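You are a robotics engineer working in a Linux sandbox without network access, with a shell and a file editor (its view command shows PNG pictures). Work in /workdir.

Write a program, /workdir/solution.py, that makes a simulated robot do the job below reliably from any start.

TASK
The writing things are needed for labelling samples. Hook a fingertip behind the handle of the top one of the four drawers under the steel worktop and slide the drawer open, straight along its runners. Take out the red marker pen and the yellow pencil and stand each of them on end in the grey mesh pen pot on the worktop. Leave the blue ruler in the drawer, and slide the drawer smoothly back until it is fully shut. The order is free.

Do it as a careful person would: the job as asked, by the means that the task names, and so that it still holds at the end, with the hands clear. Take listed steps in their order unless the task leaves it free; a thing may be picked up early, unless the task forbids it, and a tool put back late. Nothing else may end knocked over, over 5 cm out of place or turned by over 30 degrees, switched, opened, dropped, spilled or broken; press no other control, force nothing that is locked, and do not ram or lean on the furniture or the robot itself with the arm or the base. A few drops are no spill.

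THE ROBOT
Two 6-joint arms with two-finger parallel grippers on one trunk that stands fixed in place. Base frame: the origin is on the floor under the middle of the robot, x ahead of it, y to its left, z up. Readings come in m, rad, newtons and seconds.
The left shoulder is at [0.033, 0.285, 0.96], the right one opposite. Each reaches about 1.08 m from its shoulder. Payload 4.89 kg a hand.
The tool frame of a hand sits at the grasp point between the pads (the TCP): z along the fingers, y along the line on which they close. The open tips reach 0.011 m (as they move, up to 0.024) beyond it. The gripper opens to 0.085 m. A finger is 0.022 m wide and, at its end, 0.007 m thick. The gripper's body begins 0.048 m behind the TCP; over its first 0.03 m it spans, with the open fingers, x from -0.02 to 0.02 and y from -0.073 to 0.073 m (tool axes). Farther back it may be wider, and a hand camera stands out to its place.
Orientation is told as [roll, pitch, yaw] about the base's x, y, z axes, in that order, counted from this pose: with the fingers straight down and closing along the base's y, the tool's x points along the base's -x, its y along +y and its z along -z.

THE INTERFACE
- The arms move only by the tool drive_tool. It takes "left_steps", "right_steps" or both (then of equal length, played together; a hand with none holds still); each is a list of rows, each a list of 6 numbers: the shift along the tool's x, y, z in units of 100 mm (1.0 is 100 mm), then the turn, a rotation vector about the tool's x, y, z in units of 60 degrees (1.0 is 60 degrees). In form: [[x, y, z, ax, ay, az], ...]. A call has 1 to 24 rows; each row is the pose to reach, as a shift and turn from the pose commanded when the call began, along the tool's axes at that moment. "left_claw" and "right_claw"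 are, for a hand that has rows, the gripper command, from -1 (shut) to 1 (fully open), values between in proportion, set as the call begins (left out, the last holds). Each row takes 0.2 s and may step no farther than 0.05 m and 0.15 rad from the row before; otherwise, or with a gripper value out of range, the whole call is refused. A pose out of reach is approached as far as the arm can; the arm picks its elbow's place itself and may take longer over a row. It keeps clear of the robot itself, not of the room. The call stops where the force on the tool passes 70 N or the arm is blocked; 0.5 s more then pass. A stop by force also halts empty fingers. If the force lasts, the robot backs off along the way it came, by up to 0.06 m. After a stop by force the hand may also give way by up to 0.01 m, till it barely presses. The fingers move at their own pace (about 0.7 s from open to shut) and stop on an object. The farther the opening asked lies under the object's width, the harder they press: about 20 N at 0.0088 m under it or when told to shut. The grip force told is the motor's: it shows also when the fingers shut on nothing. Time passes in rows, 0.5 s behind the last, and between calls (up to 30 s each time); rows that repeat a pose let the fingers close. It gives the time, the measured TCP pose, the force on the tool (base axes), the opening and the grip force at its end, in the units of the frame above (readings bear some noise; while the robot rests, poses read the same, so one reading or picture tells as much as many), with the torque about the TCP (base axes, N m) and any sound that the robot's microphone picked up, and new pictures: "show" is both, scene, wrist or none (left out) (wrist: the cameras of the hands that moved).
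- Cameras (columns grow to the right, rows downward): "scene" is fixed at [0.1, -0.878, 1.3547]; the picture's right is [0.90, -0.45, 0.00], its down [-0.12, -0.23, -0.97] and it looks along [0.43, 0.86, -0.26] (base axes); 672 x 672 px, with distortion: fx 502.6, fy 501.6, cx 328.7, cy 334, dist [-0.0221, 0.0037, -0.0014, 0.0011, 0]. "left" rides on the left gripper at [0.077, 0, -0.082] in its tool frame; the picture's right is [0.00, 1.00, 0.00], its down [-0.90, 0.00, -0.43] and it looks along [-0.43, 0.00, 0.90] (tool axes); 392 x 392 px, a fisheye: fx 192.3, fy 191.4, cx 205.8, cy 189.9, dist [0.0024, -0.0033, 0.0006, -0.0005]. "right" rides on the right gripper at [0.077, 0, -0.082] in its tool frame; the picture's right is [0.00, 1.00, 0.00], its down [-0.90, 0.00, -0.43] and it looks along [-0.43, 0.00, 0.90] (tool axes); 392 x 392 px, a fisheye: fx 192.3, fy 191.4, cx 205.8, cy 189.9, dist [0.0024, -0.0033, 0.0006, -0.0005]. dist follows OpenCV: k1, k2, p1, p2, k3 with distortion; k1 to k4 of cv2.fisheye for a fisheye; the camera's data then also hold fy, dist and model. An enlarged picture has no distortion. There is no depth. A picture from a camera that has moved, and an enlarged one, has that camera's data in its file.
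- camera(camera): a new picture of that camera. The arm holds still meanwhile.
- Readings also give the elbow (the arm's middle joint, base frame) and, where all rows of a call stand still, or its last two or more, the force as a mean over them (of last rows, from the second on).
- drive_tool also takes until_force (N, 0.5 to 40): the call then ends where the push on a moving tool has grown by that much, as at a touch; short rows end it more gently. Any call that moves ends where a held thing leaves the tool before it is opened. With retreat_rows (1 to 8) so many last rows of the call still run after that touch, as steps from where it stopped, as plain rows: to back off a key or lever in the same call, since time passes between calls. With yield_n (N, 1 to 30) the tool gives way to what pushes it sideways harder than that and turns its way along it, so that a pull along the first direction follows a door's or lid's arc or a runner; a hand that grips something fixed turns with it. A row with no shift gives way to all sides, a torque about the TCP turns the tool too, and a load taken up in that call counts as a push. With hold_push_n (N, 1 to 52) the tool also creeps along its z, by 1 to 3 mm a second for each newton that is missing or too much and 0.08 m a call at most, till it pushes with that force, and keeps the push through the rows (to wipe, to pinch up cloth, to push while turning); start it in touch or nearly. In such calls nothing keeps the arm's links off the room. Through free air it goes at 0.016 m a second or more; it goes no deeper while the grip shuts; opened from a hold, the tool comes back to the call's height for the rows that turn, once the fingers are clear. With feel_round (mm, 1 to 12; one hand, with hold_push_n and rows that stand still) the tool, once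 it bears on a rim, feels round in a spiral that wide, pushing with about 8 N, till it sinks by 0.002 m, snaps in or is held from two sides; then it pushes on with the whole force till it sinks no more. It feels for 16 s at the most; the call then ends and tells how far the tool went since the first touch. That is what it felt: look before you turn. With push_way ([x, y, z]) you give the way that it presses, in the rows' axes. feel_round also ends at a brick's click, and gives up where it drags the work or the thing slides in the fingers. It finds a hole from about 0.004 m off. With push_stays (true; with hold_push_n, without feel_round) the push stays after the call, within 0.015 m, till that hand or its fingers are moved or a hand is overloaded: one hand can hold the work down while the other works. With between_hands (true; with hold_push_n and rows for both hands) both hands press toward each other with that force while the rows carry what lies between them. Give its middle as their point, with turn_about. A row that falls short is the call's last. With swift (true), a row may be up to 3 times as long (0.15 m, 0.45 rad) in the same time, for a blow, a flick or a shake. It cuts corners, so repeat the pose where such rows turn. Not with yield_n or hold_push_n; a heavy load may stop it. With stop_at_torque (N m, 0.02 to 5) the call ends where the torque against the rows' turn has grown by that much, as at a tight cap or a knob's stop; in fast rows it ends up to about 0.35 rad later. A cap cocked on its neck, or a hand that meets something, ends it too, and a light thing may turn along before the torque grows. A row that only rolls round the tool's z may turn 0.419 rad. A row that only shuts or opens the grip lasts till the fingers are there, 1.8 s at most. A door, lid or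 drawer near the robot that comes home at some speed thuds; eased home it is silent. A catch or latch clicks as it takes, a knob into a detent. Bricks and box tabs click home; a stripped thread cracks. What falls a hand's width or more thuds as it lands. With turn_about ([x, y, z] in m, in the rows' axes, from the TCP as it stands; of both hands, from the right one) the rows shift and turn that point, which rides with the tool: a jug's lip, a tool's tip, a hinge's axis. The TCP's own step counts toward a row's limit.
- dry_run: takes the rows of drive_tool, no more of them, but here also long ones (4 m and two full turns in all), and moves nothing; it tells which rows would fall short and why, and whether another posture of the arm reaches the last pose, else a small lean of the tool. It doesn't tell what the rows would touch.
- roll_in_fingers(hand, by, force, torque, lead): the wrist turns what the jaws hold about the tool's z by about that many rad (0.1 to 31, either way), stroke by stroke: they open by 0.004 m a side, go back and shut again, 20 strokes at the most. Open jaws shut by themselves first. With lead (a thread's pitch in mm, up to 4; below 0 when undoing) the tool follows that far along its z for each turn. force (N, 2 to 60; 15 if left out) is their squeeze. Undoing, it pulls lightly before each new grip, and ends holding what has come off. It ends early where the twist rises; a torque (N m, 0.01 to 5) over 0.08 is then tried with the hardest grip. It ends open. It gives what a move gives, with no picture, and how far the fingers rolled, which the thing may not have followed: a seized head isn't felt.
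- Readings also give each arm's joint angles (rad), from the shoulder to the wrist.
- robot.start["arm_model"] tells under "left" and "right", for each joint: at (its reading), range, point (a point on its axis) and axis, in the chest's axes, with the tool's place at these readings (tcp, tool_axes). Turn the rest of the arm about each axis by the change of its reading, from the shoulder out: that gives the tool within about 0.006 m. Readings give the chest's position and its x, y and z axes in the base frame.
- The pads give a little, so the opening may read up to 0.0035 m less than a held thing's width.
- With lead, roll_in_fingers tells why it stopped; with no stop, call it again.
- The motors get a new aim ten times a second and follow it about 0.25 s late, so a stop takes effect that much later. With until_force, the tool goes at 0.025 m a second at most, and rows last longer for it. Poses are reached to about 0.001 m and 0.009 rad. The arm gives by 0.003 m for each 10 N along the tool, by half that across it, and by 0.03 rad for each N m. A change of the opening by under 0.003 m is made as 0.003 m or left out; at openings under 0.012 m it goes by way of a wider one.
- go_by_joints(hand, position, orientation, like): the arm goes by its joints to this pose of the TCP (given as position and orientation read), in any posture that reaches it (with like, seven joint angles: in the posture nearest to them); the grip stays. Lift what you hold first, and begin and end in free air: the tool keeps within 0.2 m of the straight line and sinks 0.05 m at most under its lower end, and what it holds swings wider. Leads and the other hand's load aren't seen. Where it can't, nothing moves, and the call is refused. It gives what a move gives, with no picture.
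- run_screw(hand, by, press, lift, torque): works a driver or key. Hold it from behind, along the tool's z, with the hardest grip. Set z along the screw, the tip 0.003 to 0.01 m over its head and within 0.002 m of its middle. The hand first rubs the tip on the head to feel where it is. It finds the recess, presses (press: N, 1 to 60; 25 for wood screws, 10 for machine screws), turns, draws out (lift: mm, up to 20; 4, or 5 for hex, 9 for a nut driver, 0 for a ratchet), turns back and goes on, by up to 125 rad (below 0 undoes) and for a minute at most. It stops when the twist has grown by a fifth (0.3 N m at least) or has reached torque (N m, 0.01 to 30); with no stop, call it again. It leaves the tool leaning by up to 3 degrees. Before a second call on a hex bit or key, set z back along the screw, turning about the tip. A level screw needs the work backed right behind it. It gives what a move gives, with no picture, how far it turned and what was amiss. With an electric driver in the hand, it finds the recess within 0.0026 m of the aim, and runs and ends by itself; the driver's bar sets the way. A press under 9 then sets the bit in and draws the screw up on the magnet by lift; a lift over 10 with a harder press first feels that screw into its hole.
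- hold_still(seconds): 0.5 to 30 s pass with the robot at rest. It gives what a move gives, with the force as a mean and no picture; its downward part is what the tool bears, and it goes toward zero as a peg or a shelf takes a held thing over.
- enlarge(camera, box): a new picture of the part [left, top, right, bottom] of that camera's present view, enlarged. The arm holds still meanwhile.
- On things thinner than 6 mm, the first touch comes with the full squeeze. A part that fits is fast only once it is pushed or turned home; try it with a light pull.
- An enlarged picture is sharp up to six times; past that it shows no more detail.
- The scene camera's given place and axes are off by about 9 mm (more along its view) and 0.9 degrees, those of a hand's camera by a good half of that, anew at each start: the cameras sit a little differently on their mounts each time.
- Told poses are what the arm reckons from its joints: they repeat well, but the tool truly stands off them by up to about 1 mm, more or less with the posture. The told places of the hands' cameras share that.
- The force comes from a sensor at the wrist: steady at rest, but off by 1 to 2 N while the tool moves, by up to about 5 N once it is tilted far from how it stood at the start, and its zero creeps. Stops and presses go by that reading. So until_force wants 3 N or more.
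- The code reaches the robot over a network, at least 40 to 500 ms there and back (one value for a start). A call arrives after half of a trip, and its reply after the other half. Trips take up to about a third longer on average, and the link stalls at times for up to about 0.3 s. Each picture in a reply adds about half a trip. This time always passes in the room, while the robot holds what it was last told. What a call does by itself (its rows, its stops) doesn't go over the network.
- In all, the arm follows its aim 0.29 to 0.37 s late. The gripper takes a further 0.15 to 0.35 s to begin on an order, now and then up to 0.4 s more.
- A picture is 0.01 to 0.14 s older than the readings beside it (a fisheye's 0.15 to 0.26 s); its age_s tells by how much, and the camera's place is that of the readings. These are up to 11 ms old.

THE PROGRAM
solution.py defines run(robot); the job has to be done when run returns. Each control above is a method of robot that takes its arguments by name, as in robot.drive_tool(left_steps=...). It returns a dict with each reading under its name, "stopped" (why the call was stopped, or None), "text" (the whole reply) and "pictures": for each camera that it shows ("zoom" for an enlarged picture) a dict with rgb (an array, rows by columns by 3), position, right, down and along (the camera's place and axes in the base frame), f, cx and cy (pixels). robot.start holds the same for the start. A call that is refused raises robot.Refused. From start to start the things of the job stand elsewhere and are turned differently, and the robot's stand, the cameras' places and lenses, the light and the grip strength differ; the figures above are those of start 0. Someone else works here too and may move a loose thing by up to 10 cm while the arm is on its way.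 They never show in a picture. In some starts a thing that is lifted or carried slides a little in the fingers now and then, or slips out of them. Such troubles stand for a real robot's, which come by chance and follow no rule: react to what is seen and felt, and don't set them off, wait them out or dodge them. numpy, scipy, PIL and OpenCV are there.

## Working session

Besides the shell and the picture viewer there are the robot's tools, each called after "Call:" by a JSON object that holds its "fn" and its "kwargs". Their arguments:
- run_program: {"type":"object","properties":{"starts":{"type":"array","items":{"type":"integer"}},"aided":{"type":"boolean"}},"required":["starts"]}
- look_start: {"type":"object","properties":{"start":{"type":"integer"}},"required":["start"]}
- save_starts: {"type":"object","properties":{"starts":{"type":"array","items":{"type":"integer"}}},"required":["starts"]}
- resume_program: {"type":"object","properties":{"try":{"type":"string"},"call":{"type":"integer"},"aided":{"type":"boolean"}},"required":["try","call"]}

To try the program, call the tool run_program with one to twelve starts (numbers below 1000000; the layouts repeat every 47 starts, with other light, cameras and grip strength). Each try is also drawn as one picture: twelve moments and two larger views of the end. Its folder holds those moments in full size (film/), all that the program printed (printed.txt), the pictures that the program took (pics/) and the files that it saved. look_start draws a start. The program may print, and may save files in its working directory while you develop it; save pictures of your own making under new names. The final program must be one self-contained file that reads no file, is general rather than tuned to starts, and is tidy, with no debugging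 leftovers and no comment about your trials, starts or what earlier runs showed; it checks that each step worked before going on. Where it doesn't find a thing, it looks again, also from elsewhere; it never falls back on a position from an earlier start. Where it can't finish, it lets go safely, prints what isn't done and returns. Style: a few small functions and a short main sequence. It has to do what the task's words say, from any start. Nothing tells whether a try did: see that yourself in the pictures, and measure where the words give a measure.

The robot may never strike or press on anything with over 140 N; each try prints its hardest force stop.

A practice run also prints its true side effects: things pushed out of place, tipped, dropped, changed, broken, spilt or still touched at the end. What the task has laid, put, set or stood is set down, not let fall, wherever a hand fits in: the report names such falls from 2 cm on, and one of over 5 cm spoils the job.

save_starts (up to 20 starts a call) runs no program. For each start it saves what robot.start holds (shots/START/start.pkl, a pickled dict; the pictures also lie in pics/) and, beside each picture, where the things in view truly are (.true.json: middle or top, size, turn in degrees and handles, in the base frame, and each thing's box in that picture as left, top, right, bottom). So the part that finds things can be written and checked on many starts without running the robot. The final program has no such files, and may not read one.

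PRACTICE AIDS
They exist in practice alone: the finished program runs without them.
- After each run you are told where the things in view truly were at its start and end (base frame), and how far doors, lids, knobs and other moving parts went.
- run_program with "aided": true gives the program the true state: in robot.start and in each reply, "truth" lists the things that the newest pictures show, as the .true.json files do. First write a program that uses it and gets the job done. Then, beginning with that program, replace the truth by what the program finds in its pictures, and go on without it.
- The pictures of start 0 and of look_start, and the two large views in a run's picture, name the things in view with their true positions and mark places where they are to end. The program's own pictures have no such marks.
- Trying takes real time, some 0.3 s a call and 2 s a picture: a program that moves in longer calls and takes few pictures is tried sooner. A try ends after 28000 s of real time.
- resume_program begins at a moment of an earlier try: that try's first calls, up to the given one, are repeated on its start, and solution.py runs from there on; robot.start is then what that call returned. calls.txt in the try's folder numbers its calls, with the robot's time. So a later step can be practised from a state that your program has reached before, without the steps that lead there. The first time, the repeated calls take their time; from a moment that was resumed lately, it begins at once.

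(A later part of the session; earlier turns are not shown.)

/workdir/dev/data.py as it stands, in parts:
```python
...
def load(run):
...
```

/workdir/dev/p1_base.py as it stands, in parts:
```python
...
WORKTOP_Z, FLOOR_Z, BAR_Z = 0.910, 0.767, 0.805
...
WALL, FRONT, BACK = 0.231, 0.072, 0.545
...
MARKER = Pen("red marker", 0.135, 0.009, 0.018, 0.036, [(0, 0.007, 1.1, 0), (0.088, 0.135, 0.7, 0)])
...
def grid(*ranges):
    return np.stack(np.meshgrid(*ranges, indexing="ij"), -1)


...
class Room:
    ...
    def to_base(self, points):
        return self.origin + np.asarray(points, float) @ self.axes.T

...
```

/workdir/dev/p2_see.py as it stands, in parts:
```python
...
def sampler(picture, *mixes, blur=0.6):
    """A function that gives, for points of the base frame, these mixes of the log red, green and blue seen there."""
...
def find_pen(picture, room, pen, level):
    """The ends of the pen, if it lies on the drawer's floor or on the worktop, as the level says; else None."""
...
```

```bash
cd /workdir; cat dev/p3_steps.py; cat dev/p9_log.py; cat dev/data.py dev/showp.py
```

```text
# ---------------------------------------------------------------- looking round

def locate_cabinet(arms):
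    """Find the drawers roughly from afar, if need be from other places, and then exactly from close by."""
    pictures, nothing = [arm.corrected(arm.robot.start) for arm in arms], Room((3.0, 0.0), 0.0)
    for aside, ahead in ((0.25, 0.3), (0.4, 0.0), (0.2, 0.6), (0.3, 0.15)):
        rough = find_cabinet(pictures)
        if rough is not None:
            take_turn(arms, None, rough)
            picture = look_at(arms, rough, rough.to_base([0, 0, 0.85]), (55, 45, 35), 0.32)
            room = picture and fit_cabinet(picture, rough)
            if room:
                return room
        for arm in arms:
            arm.travel(rough or nothing, make_pose([0.42, aside * arm.sign, 1.27], [ahead, 0, -1], [-1, 0, 0]))
        pictures = [arm.picture() for arm in arms]
    raise Trouble("the drawers were not found")


def locate_pot(arms, room, swivel=0):
    """Look for the pot, first where it last stood, and return a picture that shows it."""
    views = [(room.to_base([0.2, aside, 0.95]), 0.42) for aside in (-0.24, -0.05, -0.4, 0.15)]
    if room.pot is not None:
        views.insert(0, (room.pot + 0.08 * UP, 0.27))
    for target, distance in views:
        picture = look_at(arms, room, target, (45, 35, 25), distance, swivel)
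        pot = picture and find_pot(picture, target, 0.75 * distance)
        if pot is not None:
            room.pot = pot
            return picture
    raise Trouble("the pot was not found")


def locate_pen(arms, room, pen):
    """The ends of the pen, looked for all over the drawer and then, in case it fell there, on the worktop."""
    views = [(room.drawer_middle(), (75, 65, 55), 0.40)]
    views += [(room.to_base([-0.03, aside, FLOOR_Z]), (50, 40, 60), 0.32) for aside in (0.1, -0.1)]
    views += [(room.to_base([0.2, aside, WORKTOP_Z]), (60, 50, 40), 0.40) for aside in (0.0, -0.3)]
    for target, slopes, distance in views:
        picture = look_at(arms, room, target, slopes, distance)
        ends = picture and find_pen(picture, room, pen, target[2])
        if ends is not None:
            return ends
    raise Trouble("it was not found")


# ---------------------------------------------------------------- the drawer

def hook_pose(room, out, gap, facing, off=0.0065, depth=0.016):
    """One fingertip lies behind the bar, `off` from its axis and `depth` past it; under the worktop it leans more."""
    z = turn(room.left, -np.interp(out, [0.05, 0.2], [45, 20])) @ -UP
    behind = np.cross(z, room.left)
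    position = room.to_base([-out, 0, BAR_Z]) + behind * (off - gap / 2) + z * (depth - fingertip(gap))
    return make_pose(position, z, facing * room.left)


def plan_pull(arms, room, gap):
    """The longest pull (arm, facing, places of the drawer) that the robot's own beam and joints allow, or None."""
    for out in np.arange(TRAVEL, room.opening + 0.025, -0.01):
        places = room.opening + (out - room.opening) * (1 - np.cos(np.linspace(0, np.pi, 24))) / 2
        options = []
        for arm, facing in itertools.product(arms, (1, -1)):
            path = [hook_pose(room, place, gap, facing, depth=depth) for depth in (0.016, -0.1) for place in places]
            clearance, slack = arm.assess(room, np.array(path), gap, drawer=False)
            if clearance > 0.003 and slack > 0.05 and room.to_base([-out, 0, 0])[0] > BEAM_X + gap + 0.025:
                options.append((slack, (arm, facing, places)))
        if options:
            return best_of(options, max)
    return None


def pull_drawer(arms, room, gap, plan):
    """Hook the handle with the fingers this far apart and pull; True if the drawer still drags at the end."""
    arm, facing, places = plan
    above, near, behind = (hook_pose(room, room.opening, gap, facing, 0.012, depth) for depth in (-0.07, -0.015, 0.016))
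    take_turn(arms, arm, room)
    if not arm.travel(room, above, gap=gap):
        return False
    if not (arm.move([near]) and arm.move([behind], step=0.004, until_force=6)):
        arm.move([above])
        return False
    arm.move([hook_pose(room, place, gap, facing) for place in places], step=0.045)
    drag = arm.reading("wrist_force") @ room.inward
    room.opening = places[-1] - (arm.pose - hook_pose(room, places[-1], gap, facing))[:3, 3] @ room.inward
    arm.move([hook_pose(room, room.opening, gap, facing, 0.011, depth) for depth in (0.016, -0.11)], step=0.02)
    return drag - arm.reading("wrist_force") @ room.inward > 2


def open_drawer(arms, room):
    """Pull the drawer as far out as there is room for, at the last with the fingers nearer together."""
    for _ in range(3):
        plans = ((gap, plan_pull(arms, room, gap)) for gap in (OPEN, 0.035))
        if all(pull_drawer(arms, room, gap, plan) for gap, plan in plans if plan) and room.opening > 0.2:
            return
        if room.opening > 0:
            shut_drawer(arms, room)
    raise Trouble("the drawer did not come along")


def push_pose(room, out, depth=0.014):
    """The side of the shut fingers lies against the bar, the drawer being `out`."""
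    z = turn(room.left, -np.interp(out, [0.05, 0.2], [32, 18])) @ -UP
    position = room.to_base([-out, 0, BAR_Z]) - np.cross(z, room.left) * (BAR_RADIUS + 0.011)
    return make_pose(position + z * (depth - fingertip(0)), z, -room.inward)


def shut_drawer(arms, room):
    """Push the drawer in, easing off toward the end, till it stands against its stop."""
    for _ in range(3):
        start = room.opening + 0.014
        places = 0.02 + max(start - 0.02, 0) * (1 + np.cos(np.linspace(0.12, np.pi - 0.25, 24))) / 2
        push = [push_pose(room, place) for place in places]
        above = push_pose(room, start, depth=-0.10)
        arm = max(arms, key=lambda arm: arm.assess(room, np.array([above] + push), 0, drawer=False)[1])
        take_turn(arms, arm, room)
        if not (arm.travel(room, above, gap=0) and arm.move([push_pose(room, start)], step=0.02)):
            continue
        if arm.move(push, step=0.045):
            arm.feel(push_pose(room, -0.012), force=10)
        room.opening = max(0.0, (push_pose(room, 0) - arm.pose)[:3, 3] @ room.inward)
        at_stop = arm.reply["stopped"] and room.opening < 0.008
        arm.move([push_pose(room, room.opening + 0.03), push_pose(room, room.opening + 0.05, depth=-0.12)])
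        if at_stop:
            room.opening = 0.0
            return
    raise Trouble("the drawer was not felt at its stop")


# ---------------------------------------------------------------- the pens

def pen_balls(pen, ends):
    """The pen as balls (x, y, z, radius) between its two ends."""
    along = unit(ends[1] - ends[0]) * pen.radius
    return np.c_[np.linspace(ends[0] + along, ends[1] - along, 7), [pen.radius] * 7]


def grasp_pose(pen, ends, pitch, roll):
    """The grip near the pen's first end, with the tips just off the ground, and how far they pass its axis."""
    along = unit(ends[1] - ends[0])
    pose = make_pose(ends[0] + pen.grip * along, -UP, along)
    pose[:3, :3] = pose[:3, :3] @ turn([1, 0, 0], roll) @ turn([0, 1, 0], pitch)
    drop = np.abs(pose[2, :3]) @ [0.011, pen.jaws / 2 + 0.007, fingertip(pen.jaws)]
    back = (drop + 0.001 - pen.radius) / -pose[2, 2]
    return backed(pose, back), fingertip(pen.jaws) + 0.011 * np.tan(np.radians(abs(pitch))) - back


def lift_path(room, grasp, ends):
    """Up and, out of the drawer, first away from its walls and from under the worktop."""
    place = room.to_cabinet(np.vstack([ends, grasp[:3, 3]]))
    away = np.zeros(3)
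    if place[0, 2] < WORKTOP_Z:
        away[0] = min(0, -0.03 - place[:, 0].max()) + max(0, FRONT + 0.02 - room.opening - place[:, 0].min())
        away[1] = min(0, WALL - 0.03 - place[:, 1].max()) + max(0, 0.03 - WALL - place[:, 1].min())
    raised = shifted(grasp, 0.028 * UP + room.axes @ away)
    return [grasp, shifted(grasp, 0.028 * UP), raised, shifted(raised, max(0.95 - place[0, 2], 0.04) * UP)]


def stand_pose(held, foot, heading, lean):
    """The pose that stands the held pen with its lower end at `foot`, leaning toward the heading."""
    sideways = np.cross(UP, heading)
    down = turn(sideways, lean) @ -UP
    pose = make_pose(foot, np.cross(down, sideways), down)
    pose[:3, :3] = pose[:3, :3] @ turn([0, 1, 0], pitch_of(held))
    return shifted(pose, -pose[:3, :3] @ held[1])


def stand_path(room, pen, held, heading, lean, spot=0.0):
    """Poses from which the pot is seen beside the pen, over the pot, down in it, and drawn back from it."""
    slant = np.tan(np.radians(lean))
    foot = room.pot + spot + (POT_FLOOR + pen.radius * abs(slant)) * UP - heading * POT_HEIGHT / 2 * slant
    down = stand_pose(held, foot, heading, lean)
    sight = view_pose(room.pot + (room.pot_top - 0.045) * UP + 0.08 * np.cross(UP, heading), heading, 45, 0.27)
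    return [sight, shifted(down, (room.pot_top + 0.016) * UP), down, backed(down, 0.08)]


def plan_stand(arm, room, pen, held):
    """The best (cost, heading, lean) with which this arm can stand the held pen in the pot, or None."""
    outward = unit((room.pot - arm.shoulder) * (1, 1, 0))
    liked = 12 if pen is MARKER else 5
    options = []
    for swivel, lean in itertools.product((0, -20, 20), (-6, 0, 5, 12, 18)):
        heading = turn(UP, swivel) @ outward
        path = np.array(stand_path(room, pen, held, heading, lean))
        clearance, slack = arm.assess(room, path, pen.jaws, pot=False)
        if clearance > 0.008 and slack > 0:
            slope = np.degrees(np.arcsin(-path[2, 2, 2]))
            cost = abs(lean - liked) / 10 + abs(swivel) / 60 + max(0, 20 - slope) / 15
            options.append((cost + max(0, 0.03 - clearance) * 60 + max(0, 0.4 - slack) * 5, heading, lean))
    return min(options, key=lambda option: option[0], default=None)


def plan_grasp(arms, room, pen, ends, missed):
    """The best (arm, ends in order, pitch, roll) to take the pen, away from places where it was missed; or None."""
    options = []
    for arm, pitch in itertools.product(arms, (-10, 0, 8, 15, 25, 35)):
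        stand = plan_stand(arm, room, pen, in_tool(grasp_pose(pen, ends, pitch, 0)[0], ends))
        for turned, roll in itertools.product((ends, ends[::-1]), (0, -4, 4, -8, 8, -14, 14)):
            grasp, bite = grasp_pose(pen, turned, pitch, roll)
            misses = sum(np.linalg.norm(turned[0] - place) < 0.02 for place in missed)
            if bite < 0.2 * pen.radius or misses > 1 or (pen is PENCIL and pitch > 25):
                continue
            down = arm.assess(room, path_through([backed(grasp, 0.10), grasp], 0.015), pen.jaws)
            up = arm.assess(room, path_through(lift_path(room, grasp, turned), 0.02), 2 * pen.radius)
            clearance, slack = np.minimum(down, up)
            if clearance > 0.003 and slack > 0:
                cost = (abs(pitch) / 10 + abs(roll) / 3) * PENCIL.radius / pen.radius + 2 * misses
                cost += max(0, 0.012 - clearance) * 300 + max(0, 0.4 - slack) * 5
                options.append((cost + (stand[0] if stand else 20), (arm, turned, pitch, roll)))
    return best_of(options)


def nudge_pose(edge, toward, lean, facing):
    """The shut fingers lean `toward` a side, and the lowest edge of their tips is at `edge`."""
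    z = turn(np.cross(UP, toward), lean) @ -UP
    lowest = 0.011 * np.cross(np.cross(UP, toward), -z)
    return make_pose(edge - lowest - fingertip(0) * z, z, facing * toward)


def plan_nudge(arms, room, pen, ends):
    """The best (arm, poses) to draw the pen sideways toward the drawer's middle, or None."""
    middle = room.drawer_middle() if ends[0, 2] < WORKTOP_Z else room.to_base([0.15, 0, 0])
    sideways = np.cross(UP, unit(ends[1] - ends[0]))
    sideways *= np.sign(sideways @ (middle - ends.mean(0)))
    options = []
    for arm, part, behind, lean, facing in itertools.product(arms, (0.25, 0.5, 0.75), (0.016, 0.008, 0, -0.004),
                                                             (12, 25, 40, 55), (1, -1)):
        edge = ends[0] + part * (ends[1] - ends[0]) - pen.radius * UP - (pen.radius + behind) * sideways
        down = nudge_pose(edge, unit(sideways + unit((middle - edge) * (1, 1, 0))), lean, facing)
        over, drawn = shifted(down, (2 * pen.radius + 0.006) * UP), shifted(down, 0.08 * sideways)
        poses = [backed(over, 0.09), over, down, drawn, backed(shifted(drawn, 0.01 * UP), 0.12)]
        clearance, slack = arm.assess(room, path_through(poses, 0.02), 0)
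        if clearance > 0.003 and slack > 0.05:
            options.append((lean / 30 - 150 * behind + abs(part - 0.5) - min(slack, 0.4) * 5, (arm, poses)))
    return best_of(options)


def nudge_pen(arms, room, pen, ends):
    """Draw a pen that can't be gripped where it lies into the open, with the fingertips behind it or on it."""
    plan = plan_nudge(arms, room, pen, ends)
    if plan is None:
        raise Trouble("it lies out of reach")
    arm, (above, over, down, drawn, clear) = plan
    take_turn(arms, arm, room)
    if arm.travel(room, above, gap=0):
        if arm.move([over], step=0.005, until_force=4):
            arm.feel(shifted(down, -0.002 * UP))
            arm.move([shifted(pose, max(0.002, arm.pose[2, 3] - down[2, 3] - 0.001) * UP) for pose in (down, drawn)],
                     step=0.004, until_force=15)
        arm.move([backed(shifted(arm.pose, 0.01 * UP), 0.12)])


def take_pen(arms, room, pen, plan):
    """Go over the pen, look once more, grip and lift it. Returns its ends in the tool's frame, or None."""
    arm, ends, pitch, roll = plan
    take_turn(arms, arm, room)
    if not arm.travel(room, backed(grasp_pose(pen, ends, pitch, roll)[0], 0.10), gap=pen.jaws):
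        return None
    seen = find_pen(arm.picture(), room, pen, FLOOR_Z if ends[0, 2] < WORKTOP_Z else WORKTOP_Z)
    if seen is None:
        return None
    seen = min(seen, seen[::-1], key=lambda each: np.abs(each - ends).sum())
    if np.linalg.norm(seen - ends, axis=1).max() > 0.015:
        return None
    grasp = grasp_pose(pen, seen, pitch, roll)[0]
    if arm.move([backed(grasp, 0.06), backed(grasp, 0.025)], step=0.02):
        arm.feel(backed(grasp, -0.004))
    if arm.pose[2, 3] > grasp[2, 3] + 0.004:
        arm.move([backed(grasp, 0.10)])
        return None
    arm.move([shifted(arm.pose, 0.001 * UP)])
    arm.jaws(0)
    gripped, lift = in_tool(arm.pose, seen), lift_path(room, arm.pose, seen)[1:]
    if not arm.move(lift, step=0.02):
        arm.move([pose for pose in lift[:-1] if pose[2, 3] > arm.pose[2, 3] - 0.005] + lift[-1:], step=0.02)
    return gripped if arm.holds() else None


def firmly_held(arm, picture, pen, gripped):
    """The pen's ends in the tool's frame, if it still sits about as it was gripped; else None."""
    held = pen_in_hand(picture, arm.pose, pen, gripped) if arm.holds() else None
    return held if held is not None and np.linalg.norm(held - gripped, axis=1).max() < 0.025 else None


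def free_spot(picture, room, heading):
    """The offset from the pot's middle that keeps farthest from the marker, if that stands there."""
    marker = pen_in_pot(picture, MARKER, room.pot) if room.pot_top > POT_HEIGHT else None
    if marker is None:
        return np.zeros(3)
    spots = [0.022 * np.sin(angle) * np.cross(UP, heading) + 0.015 * np.cos(angle) * heading
             for angle in np.radians(range(0, 360, 30))]
    return max(spots, key=lambda spot: np.linalg.norm((np.linspace(*marker) - room.pot - spot)[:, :2], axis=1).min())


def stand_pen(arm, room, pen, gripped):
    """Carry the held pen to the pot, lower it to the floor there and, if pen and pot are as they should be, let go."""
    for _ in range(4):
        held = firmly_held(arm, arm.picture(), pen, gripped)
        plan = held is not None and plan_stand(arm, room, pen, held)
        if not plan or not arm.travel(room, stand_path(room, pen, held, *plan[1:])[0], pen_balls(pen, held)):
            return
        picture = arm.picture()
        pot, held = find_pot(picture, room.pot, 0.14), firmly_held(arm, picture, pen, gripped)
        if pot is None or held is None:
            return
        moved, room.pot = np.linalg.norm(pot - room.pot) > 0.02, pot
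        _, over, down, _ = stand_path(room, pen, held, *plan[1:], free_spot(picture, room, plan[1]))
        if moved or not arm.travel(room, over, pen_balls(pen, held)):
            continue
        still = firmly_held(arm, arm.picture(), pen, gripped)
        if still is None or np.linalg.norm(still - held, axis=1).max() > 0.012:
            continue
        arm.move([over])
        arm.feel(shifted(down, -0.006 * UP), step=0.005)
        pot = find_pot(arm.picture(), room.pot, 0.06)
        if not arm.holds() or arm.pose[2, 3] < down[2, 3] + 0.015:
            arm.jaws(pen.jaws)
            arm.move([backed(arm.pose, 0.08)], step=0.01)
            return
        arm.move([over], step=0.02)


def lay_pen(arm, room, pen, gripped):
    """Lay a held pen down in the drawer's middle; one that hangs from the fingers swings flat as its end lands."""
    held = pen_in_hand(arm.picture(), arm.pose, pen, gripped)
    held = gripped if held is None else held
    pitch = np.clip(pitch_of(held), 0, 35)
    droop = np.radians(pitch_of(held) - pitch)
    options = []
    for aside, yaw in itertools.product((0, -0.06, 0.06), range(0, 360, 30)):
        along = turn(UP, yaw) @ room.inward
        middle = room.drawer_middle() + aside * room.left + pen.radius * UP
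        down = grasp_pose(pen, middle + np.outer((-0.5, 0.5), pen.length * along), pitch, 0)[0]
        near = shifted(down, pen.length * (along * (1 - np.cos(droop)) + np.sin(droop) * UP) + 0.025 * UP)
        poses = [shifted(near, 0.1 * UP), near, down, backed(down, 0.1)]
        clearance, slack = arm.assess(room, path_through(poses), pen.jaws)
        if clearance > 0.005 and slack > 0:
            options.append((5 * abs(aside) - 20 * min(clearance, 0.02) - min(slack, 0.8), poses))
    for _, (above, near, down, _) in sorted(options, key=lambda option: option[0])[:6]:
        if arm.holds() and arm.travel(room, above, pen_balls(pen, held)):
            arm.move([near], step=0.02)
            arm.feel(down, force=5, step=0.005)
            arm.jaws(pen.jaws)
            arm.move([backed(arm.pose, 0.1)], step=0.02)
    if arm.holds():
        raise Trouble("it could not be laid down")


def pot_pen(arms, room, pen):
    """Bring one pen into the pot, starting over whenever it is missed, slips or sits badly."""
    missed = []
    for _ in range(10):
        ends = locate_pen(arms, room, pen)
        plan = plan_grasp(arms, room, pen, ends, missed)
        if plan is None:
            nudge_pen(arms, room, pen, ends)
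            continue
        arm, gripped = plan[0], take_pen(arms, room, pen, plan)
        if gripped is None:
            missed.append(plan[1][0])
            continue
        stand_pen(arm, room, pen, gripped)
        if arm.holds():
            lay_pen(arm, room, pen, gripped)
            locate_pot(arms, room)
        elif any(pen_in_pot(locate_pot(arms, room, swivel), pen, room.pot) is not None for swivel in (0, -25)):
            room.pot_top = max(room.pot_top, pen.length + 0.005)
            return
    raise Trouble("it got away too often")


# ---------------------------------------------------------------- the job

def run(robot):
    arms = [Arm(robot, "left"), Arm(robot, "right")]

    def attempt(name, step, *args):
        try:
            if any(arm.holds() for arm in arms):
                raise Trouble("a hand is not free")
            return step(arms, *args) or True
        except (Trouble, robot.Refused) as trouble:
            print(f"Not done: {name} ({trouble}).")

    room = attempt("the whole job", locate_cabinet)
    if room is None:
        return
    if attempt("the whole job", locate_pot, room) and attempt("the whole job", open_drawer, room):
        for pen in (MARKER, PENCIL):
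            attempt(f"standing the {pen.name} in the pot", pot_pen, room, pen)
        attempt("shutting the drawer", shut_drawer, room)
    attempt("moving the hands clear", take_turn, None, room)

import pickle as _pickle, sys as _sys, time as _time
class _Log:
    def __init__(s): s.lines=[]; s.pics=[]; s.n=0; s.known={}; s.T={}; s.scores=[]
    def attach(s,robot): s.robot=robot; s.start=robot.start; s.Refused=robot.Refused; s.last=robot.start; s.t0=_time.time()
    def say(s,*a): s.lines.append('      # '+' '.join(str(x) for x in a))
    def __getattr__(s,name):
        def call(**kw):
            s.n+=1
            if s.n>900 or _time.time()-s.t0>1200: raise SystemExit('call cap')
            r=getattr(s.robot,name)(**kw)
            f=_sys._getframe(1);who=[]
            while f and f.f_code.co_name not in('run','_run'): who.append(f.f_code.co_name);f=f.f_back
            who='<'.join(w for w in who if w not in('move','picture','attempt','pot_pen','<genexpr>','<listcomp>'))
            line='%3d %s %s'%(s.n,name,who)
            if 'left_position' in r: s.last=r
            if name=='hold_still': return r
            if name=='drive_tool':
                side='left' if 'left_steps' in kw else 'right'
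                line+=' %s n=%d t=%.1f p=%s F=%s gap=%.4f'%(side,len(kw[side+'_steps']),r['time'],r[side+'_position'],r[side+'_wrist_force'],r[side+'_finger_gap'])
                if r['stopped']: line+=' STOP '+r['stopped'][:90]
                for k in r:
                    if 'reach' in k or 'heard' in k or 'short' in k: line+=' !!%s %s'%(k,r[k])
            if r.get('pictures'):
                s.T={t['name']:t for t in r.get('truth') or []}
                for c,p in r['pictures'].items(): s.pics.append(dict(n=s.n,who=who,kw=kw,pic=p,truth=r.get('truth'),state={k:v for k,v in s.last.items() if k.startswith(('left_','right_','time'))}))
                for t in s.T.values():
                    if t['name'] in('pen pot','marker pen','pencil') and s.known.get(t['name'])!=(t['centre'],t['yaw'],t['tilt']):
                        s.known[t['name']]=(t['centre'],t['yaw'],t['tilt']);line+=' [%s %s yaw %s z %s]'%(t['name'],t['centre'],t['yaw'],t['foot_top_z'])
            s.lines.append(line)
            return r
        return call
LOG=_Log()
def _short(x):
    if isinstance(x,np.ndarray): return np.round(x,4).tolist() if x.size<10 else 'pose'
    if isinstance(x,dict): return 'pic'
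    if isinstance(x,(tuple,list)): return [_short(y) for y in x]
    if isinstance(x,Arm): return x.side
    if isinstance(x,Room): return [_short(x.origin),round(float(np.degrees(x.yaw)),2)]
    if isinstance(x,(float,np.floating)): return round(float(x),4)
    return x
def _trace(name):
    f=globals().get(name)
    if f is None: return
    def g(*a,**k):
        LOG.scores=[];r=f(*a,**k);pens=[x for x in a if isinstance(x,Pen)];extra=''
        if name.startswith(('find_','pen_in','fit_cab')):
            if LOG.scores: extra=' score '+(' '.join('%.2f'%v for v in LOG.scores) if name=='fit_cabinet' else '%.2f'%max(LOG.scores))
            t=LOG.T.get('pen pot' if name=='find_pot' else 'none' if not pens else 'marker pen' if pens[0] is MARKER else 'pencil')
            if t and name=='pen_in_hand':
                c=in_tool(a[1],np.array([t['centre']]))[0];extra+=' TRUEMOVE %s'%np.round((c-a[3].mean(0))*1000).tolist()
                if r is not None: extra+=' SEENMOVE %s'%np.round((r.mean(0)-a[3].mean(0))*1000).tolist()
            elif t and r is not None: extra+=' ERR %.0f'%(1000*np.linalg.norm((r.reshape(-1,3).mean(0)-t['centre'])[:2]))
        LOG.say(name,[x.name for x in pens],'->',str(_short(r))[:200]+extra);return r
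    g.__code__=g.__code__.replace(co_name='move');globals()[name]=g
_bo=best_offset
def best_offset(*a,**k):
    r=_bo(*a,**k);LOG.scores.append(r[1]);return r
for _n in 'mount_error find_cabinet fit_cabinet find_pot find_pen plan_grasp take_pen stand_pen pull_drawer shut_drawer pen_in_hand pen_in_pot nudge_pen lay_pen plan_nudge free_spot'.split(): _trace(_n)
_run=run
def run(robot):
    LOG.attach(robot)
    try: _run(LOG)
    finally:
        open('log.txt','w').write('\n'.join(LOG.lines)+'\n');_pickle.dump(LOG.pics,open('pics.pkl','wb'))
import pickle,re,glob,os,numpy as np
for f in ('p1_base','p2_see'): exec(open(f'/workdir/dev/{f}.py').read())
def load(run):
    P=pickle.load(open(f'{run}/pics.pkl','rb'));L=open(f'{run}/log.txt').read()
    m=[np.array(eval(x)) for x in re.findall(r'mount_error \[\] -> (.*)',L)]
    lines={int(l[:3]):l for l in L.split('\n') if l[:3].strip().isdigit()}
    drawer=None
    for p in P:
        for t in p['truth'] or []:
            if t['name']=='top sink unit drawer' and drawer is None: drawer=t
    for p in P:
        p['run']=os.path.basename(run);p['T']={t['name']:t for t in p['truth'] or []}
        ax=drawer['axis'];p['room']=Room(drawer['handles'][0][:2],np.arctan2(-ax[1],-ax[0]))
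        p['zoom']='box' in p['kw'];side=p['side']=p['kw'].get('camera')
        if side in('left','right'):
            st=p['state'];axes=Rotation.from_euler('xyz',st[side+'_orientation']).as_matrix()
            p['pose']=make_pose(st[side+'_position'],-axes[:,2],-axes[:,0])
            p['pic']=dict(p['pic'],position=p['pic']['position']+p['pose'][:3,:3]@m[side=='right'])
    return P
def runs(pat): return [p for r in sorted(glob.glob('/workdir/runs/'+pat),key=lambda r:(r.split('/')[-1][:3],int(r.split('start')[-1]))) if os.path.exists(r+'/pics.pkl') for p in load(r)]
import sys,pickle,numpy as np
from PIL import Image,ImageDraw
# showp.py out size cols run:n run:n ...
out,size,cols=sys.argv[1],int(sys.argv[2]),int(sys.argv[3]);items=[]
for a in sys.argv[4:]:
    r,ns=a.split(':');P=pickle.load(open(f'/workdir/runs/{r}/pics.pkl','rb'))
    for n in ns.split(','): items+=[(r+' '+n,p['pic']['rgb']) for p in P if p['n']==int(n)]
im=Image.new('RGB',(size*cols,size*((len(items)+cols-1)//cols)))
for j,(t,a) in enumerate(items):
    a=Image.fromarray(a).resize((size,size),Image.LANCZOS);ImageDraw.Draw(a).text((3,3),t,fill=(0,255,0));im.paste(a,(j%cols*size,j//cols*size))
im.save(out)
```

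```bash
cd /workdir; for s in 11 12 13; do echo == $s; grep -v drive_tool runs/012_start$s/log.txt | cut -c1-210 | head -50; done; python3 dev/showp.py /tmp/m.png 392 4 012_start13:22,25
```

```text
== 11
      # mount_error [] -> [-0.003, 0.0024, 0.0115]
      # mount_error [] -> [-0.0092, -0.0043, 0.0041]
      # find_cabinet [] -> [[0.58, -0.09, 0.0], -3.0]
  6 camera look_at<locate_cabinet [pen pot [0.931, -0.244, 0.959] yaw 99.0 z [0.91, 1.008]]
      # fit_cabinet [] -> [[0.5808, -0.083, 0.0], -0.34] score 0.81 0.94
 11 camera look_at<locate_pot
      # find_pot [] -> [0.9294, -0.2442, 0.91] score 0.80 ERR 2
      # pull_drawer [] -> True
      # pull_drawer [] -> True
 26 camera look_at<locate_pen [marker pen [0.385, -0.282, 0.777] yaw 2.0 z [0.767, 0.786]] [pencil [0.521, 0.117, 0.771] yaw -164.0 z [0.767, 0.775]]
      # find_pen ['red marker'] -> None score 0.15
 29 camera look_at<locate_pen
      # find_pen ['red marker'] -> None score 0.16
 32 camera look_at<locate_pen
      # find_pen ['red marker'] -> None score 0.18
 35 camera look_at<locate_pen
      # find_pen ['red marker'] -> None score 0.49
 40 camera look_at<locate_pen
      # find_pen ['red marker'] -> None score 0.50
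 43 camera look_at<locate_pen
      # find_pen ['yellow pencil'] -> [[0.4791, 0.1099, 0.771], [0.6478, 0.1437, 0.771]] score 0.68 ERR 44
      # plan_grasp ['yellow pencil'] -> None
      # plan_nudge ['yellow pencil'] -> None
      # shut_drawer [] -> None
== 12
      # mount_error [] -> [0.0044, -0.0014, -0.0025]
      # mount_error [] -> [0.0012, 0.0028, 0.0017]
      # find_cabinet [] -> [[0.775, 0.02, 0.0], 3.0]
  5 camera look_at<locate_cabinet [pen pot [1.068, -0.151, 0.959] yaw 166.0 z [0.91, 1.008]]
      # fit_cabinet [] -> [[0.7796, 0.0122, 0.0], -0.04] score 0.83 0.84
  9 camera look_at<locate_pot
      # find_pot [] -> [1.0594, -0.1504, 0.91] score 0.85 ERR 9
      # pull_drawer [] -> True
 17 camera look_at<locate_pen [marker pen [0.538, -0.139, 0.777] yaw 174.0 z [0.767, 0.786]] [pencil [0.611, 0.202, 0.771] yaw -9.0 z [0.767, 0.775]]
      # find_pen ['red marker'] -> [[0.4681, -0.1322, 0.776], [0.6025, -0.1449, 0.776]] score 0.87 ERR 3
      # plan_grasp ['red marker'] -> ['right', [[0.6025, -0.1449, 0.776], [0.4681, -0.1322, 0.776]], 8, 0]
 20 camera take_pen
      # find_pen ['red marker'] -> [[0.4709, -0.1307, 0.776], [0.6048, -0.1477, 0.776]] score 0.90 ERR 0
      # take_pen ['red marker'] -> [[-0.018, -0.0006, 0.0147], [0.1158, -0.0008, 0.033]]
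 27 camera stand_pen [marker pen [0.538, -0.138, 0.978] yaw 173.0 z [0.969, 0.987]]
      # pen_in_hand ['red marker'] -> [[-0.0175, 0.0016, 0.0148], [0.1163, 0.0016, 0.0331]] score 0.96 TRUEMOVE [0.0, 2.0, -0.0] SEENMOVE [0.0, 2.0, 0.0]
 30 camera stand_pen [marker pen [0.937, -0.1, 1.085] yaw -165.0 z [1.031, 1.139]]
      # find_pot [] -> [1.0657, -0.1504, 0.91] score 0.98 ERR 2
      # pen_in_hand ['red marker'] -> [[-0.0176, 0.0009, 0.0147], [0.1161, 0.0009, 0.033]] score 0.95 TRUEMOVE [0.0, 1.0, -0.0] SEENMOVE [0.0, 2.0, 0.0]
      # free_spot [] -> [0.0, 0.0, 0.0]
 33 camera stand_pen [marker pen [1.069, -0.149, 1.095] yaw -165.0 z [1.027, 1.163]]
      # pen_in_hand ['red marker'] -> [[-0.018, 0.0016, 0.0147], [0.1158, 0.0016, 0.033]] score 0.96 TRUEMOVE [0.0, 2.0, -1.0] SEENMOVE [0.0, 2.0, 0.0]
 37 camera stand_pen [marker pen [1.068, -0.149, 0.982] yaw -166.0 z [0.914, 1.049]]
      # find_pot [] -> [1.0694, -0.1516, 0.91] score 0.79 ERR 2
      # stand_pen ['red marker'] -> None
 42 camera look_at<locate_pot [marker pen [1.082, -0.148, 0.979] yaw -172.0 z [0.913, 1.045]]
      # find_pot [] -> [1.0657, -0.1504, 0.91] score 0.93 ERR 2
      # pen_in_pot ['red marker'] -> [[1.0569, -0.1504, 0.913], [1.1087, -0.145, 1.0376]] score 0.80 ERR 1
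 45 camera look_at<locate_pen
      # find_pen ['yellow pencil'] -> [[0.5206, 0.2173, 0.771], [0.6902, 0.1891, 0.771]] score 0.89 ERR 6
      # plan_grasp ['yellow pencil'] -> None
      # plan_nudge ['yellow pencil'] -> ['left', ['pose', 'pose', 'pose', 'pose', 'pose']]
      # nudge_pen ['yellow pencil'] -> None
 54 camera look_at<locate_pen [pencil [0.595, 0.165, 0.771] yaw -41.0 z [0.767, 0.775]]
      # find_pen ['yellow pencil'] -> [[0.5327, 0.2202, 0.771], [0.6617, 0.1064, 0.771]] score 0.92 ERR 3
      # plan_grasp ['yellow pencil'] -> ['right', [[0.6617, 0.1064, 0.771], [0.5327, 0.2202, 0.771]], 8, 0]
 59 camera take_pen
      # find_pen ['yellow pencil'] -> [[0.5289, 0.2234, 0.771], [0.6582, 0.11, 0.771]] score 0.85 ERR 2
      # take_pen ['yellow pencil'] -> [[-0.0355, 0.0002, 0.0184], [0.1348, 0.0, 0.0424]]
 66 camera stand_pen [pencil [0.594, 0.154, 0.978] yaw -40.0 z [0.974, 0.982]]
      # pen_in_hand ['yellow pencil'] -> [[-0.0354, -0.0012, 0.0177], [0.1344, -0.0012, 0.0453]] score 0.97 TRUEMOVE [-3.0, -2.0, -0.0] SEENMOVE [-0.0, -1.0, 1.0]
 69 camera stand_pen [pencil [0.939, -0.143, 1.124] yaw 37.0 z [1.061, 1.188]]
      # find_pot [] -> [1.0669, -0.1504, 0.91] score 0.94 ERR 1
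      # pen_in_hand ['yellow pencil'] -> [[-0.0354, -0.0016, 0.0177], [0.1344, -0.0016, 0.0453]] score 0.96 TRUEMOVE [-2.0, -2.0, -1.0] SEENMOVE [-0.0, -2.0, 1.0]
      # pen_in_pot ['red marker'] -> [[1.0527, -0.1524, 0.913], [1.1103, -0.1442, 1.0348]] score 0.73 ERR 1
      # free_spot [] -> [-0.0048, 0.0199, 0.0]
 71 camera stand_pen
      # pen_in_hand ['yellow pencil'] -> [[-0.0354, -0.0015, 0.0177], [0.1344, -0.0015, 0.0453]] score 0.96 TRUEMOVE [-2.0, -2.0, -1.0] SEENMOVE [-0.0, -2.0, 1.0]
 74 camera stand_pen [pencil [0.94, -0.143, 1.125] yaw 36.0 z [1.062, 1.189]]
      # find_pot [] -> [1.0669, -0.1516, 0.91] score 0.96 ERR 1
== 13
      # mount_error [] -> [0.0049, -0.0032, 0.0062]
      # mount_error [] -> [-0.0015, 0.0018, 0.0005]
      # find_cabinet [] -> [[0.68, 0.02, 0.0], 0.0]
  5 camera look_at<locate_cabinet [pen pot [0.728, -0.194, 0.959] yaw 162.0 z [0.91, 1.008]]
      # fit_cabinet [] -> [[0.6809, 0.016, 0.0], -0.2] score 0.78 0.97
  9 camera look_at<locate_pot
      # find_pot [] -> [0.725, -0.1959, 0.91] score 0.90 ERR 4
      # pull_drawer [] -> True
      # pull_drawer [] -> True
 22 camera look_at<locate_pen [marker pen [0.404, -0.054, 0.777] yaw 94.0 z [0.767, 0.786]] [pencil [0.633, -0.126, 0.771] yaw -22.0 z [0.767, 0.775]]
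      # find_pen ['red marker'] -> None score 0.17
 25 camera look_at<locate_pen
      # find_pen ['red marker'] -> None score 0.15
 28 camera look_at<locate_pen
      # find_pen ['red marker'] -> None score 0.17
 31 camera look_at<locate_pen
      # find_pen ['red marker'] -> None score 0.46
 34 camera look_at<locate_pen
      # find_pen ['red marker'] -> None score 0.50
 37 camera look_at<locate_pen
      # find_pen ['yellow pencil'] -> [[0.5542, -0.0948, 0.771], [0.7139, -0.1585, 0.771]] score 0.85 ERR 1
      # plan_grasp ['yellow pencil'] -> ['right', [[0.5542, -0.0948, 0.771], [0.7139, -0.1585, 0.771]], 15, 0]
 41 camera take_pen
      # find_pen ['yellow pencil'] -> [[0.5527, -0.0929, 0.771], [0.7125, -0.1566, 0.771]] score 0.95 ERR 1
      # take_pen ['yellow pencil'] -> [[-0.0349, 0.0001, 0.0154], [0.1312, 0.0001, 0.0601]]
 48 camera stand_pen [pencil [0.571, -0.125, 0.978] yaw -23.0 z [0.974, 0.983]]
      # pen_in_hand ['yellow pencil'] -> [[-0.0349, 0.0017, 0.0154], [0.1312, 0.0017, 0.0601]] score 0.98 TRUEMOVE [1.0, 2.0, 0.0] SEENMOVE [0.0, 2.0, 0.0]
 52 camera stand_pen [pencil [0.607, -0.149, 1.075] yaw -163.0 z [1.004, 1.145]]
      # find_pot [] -> [0.73, -0.1947, 0.91] score 0.95 ERR 2
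      # pen_in_hand ['yellow pencil'] -> [[-0.0349, 0.0014, 0.0154], [0.1312, 0.0014, 0.0601]] score 0.94 TRUEMOVE [1.0, 2.0, -1.0] SEENMOVE [0.0, 1.0, 0.0]
      # free_spot [] -> [0.0, 0.0, 0.0]
 55 camera stand_pen [pencil [0.733, -0.194, 1.112] yaw 179.0 z [1.026, 1.199]]
      # pen_in_hand ['yellow pencil'] -> [[-0.0349, 0.0013, 0.0154], [0.1312, 0.0013, 0.0601]] score 0.96 TRUEMOVE [2.0, 1.0, 0.0] SEENMOVE [0.0, 1.0, 0.0]
 60 camera stand_pen [pencil [0.731, -0.195, 1.0] yaw -174.0 z [0.914, 1.086]]
      # find_pot [] -> [0.735, -0.1909, 0.91] score 0.76 ERR 8
      # stand_pen ['yellow pencil'] -> None
 65 camera look_at<locate_pot [pen pot [0.728, -0.194, 0.959] yaw 163.0 z [0.91, 1.008]] [pencil [0.743, -0.193, 0.985] yaw -176.0 z [0.913, 1.057]]
      # find_pot [] -> [0.7288, -0.1947, 0.91] score 0.95 ERR 1
      # pen_in_pot ['yellow pencil'] -> [[0.7648, -0.1947, 0.913], [0.7378, -0.1886, 1.0828]] score 0.94 ERR 8
      # shut_drawer [] -> None
```

View /tmp/m.png

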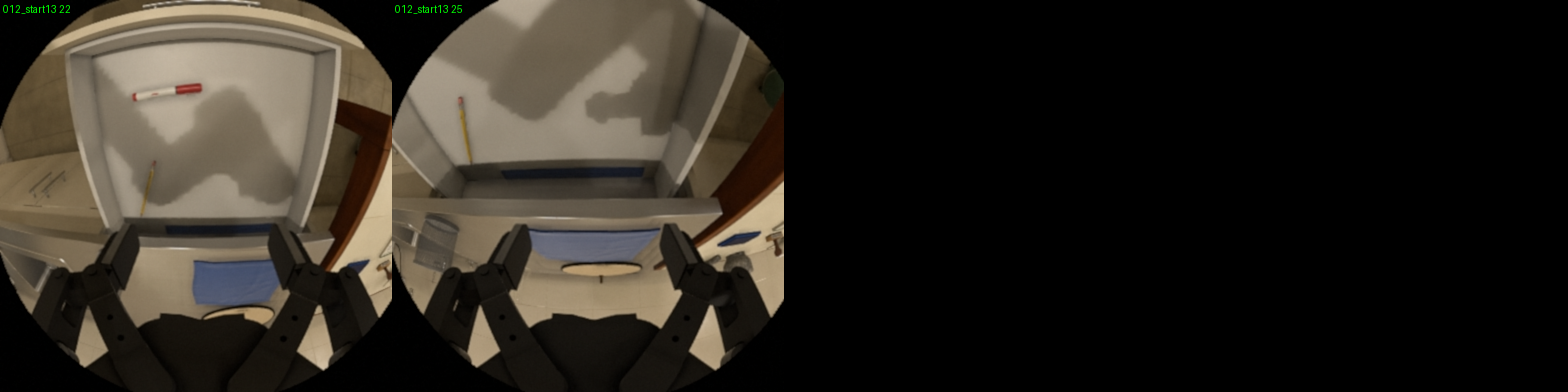

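```bash
cd /workdir; cat > /tmp/d1.py <<'E'
import sys; sys.path.insert(0,'/workdir/dev')
exec(open('/workdir/dev/data.py').read())
P=load('runs/012_start13');p=[p for p in P if p['n']==22][0]
room=p['room'];room.opening=0.45;pen=MARKER;level=FLOOR_Z;picture=p['pic']
print(p['T']['top sink unit drawer'])
corners = [(FRONT - room.opening, -WALL), (0.15, WALL)]
print(np.linspace(*corners, 200).T.shape)
places = room.to_base(grid(*np.linspace(*corners, 200).T, [level + pen.radius])[:, :, 0])
tint = sampler(picture, (1, -1, 0))(places)
t2=tint-ndimage.median_filter(tint, 21)
blobs, count = ndimage.label(t2 > 0.1)
s=ndimage.sum(t2, blobs, np.arange(1, count + 1))
for b in np.argsort(-s)[:6]: print(s[b],(blobs==b+1).sum(),places[blobs==b+1].mean(0))
from PIL import Image
Image.fromarray(np.uint8(np.clip(np.hstack([tint,t2])*255,0,255))).resize((1200,600)).save('/tmp/m.png')
print(find_pen(picture,room,pen,level))
E
python3 /tmp/d1.py
```

```text
{'name': 'top sink unit drawer', 'centre': [0.474, 0.014, 0.787], 'handles': [[0.229, 0.014, 0.805]], 'moves': 'slides', 'axis': [-1.0, 0.0, 0.0], 'now': 0.4512, 'shut_open': [0.0, 0.475]}
(2, 200)
77.23069788515568 174 [ 0.39977439 -0.01252504  0.776     ]
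8.638024881482124 33 [ 0.40813065 -0.12153266  0.776     ]
1.779904454946518 12 [ 0.55560804 -0.09569598  0.776     ]
0.3321503847837448 3 [ 0.40547739 -0.07770352  0.776     ]
[[ 0.39800215  0.00998909  0.776     ]
 [ 0.4077517  -0.12465839  0.776     ]]
```

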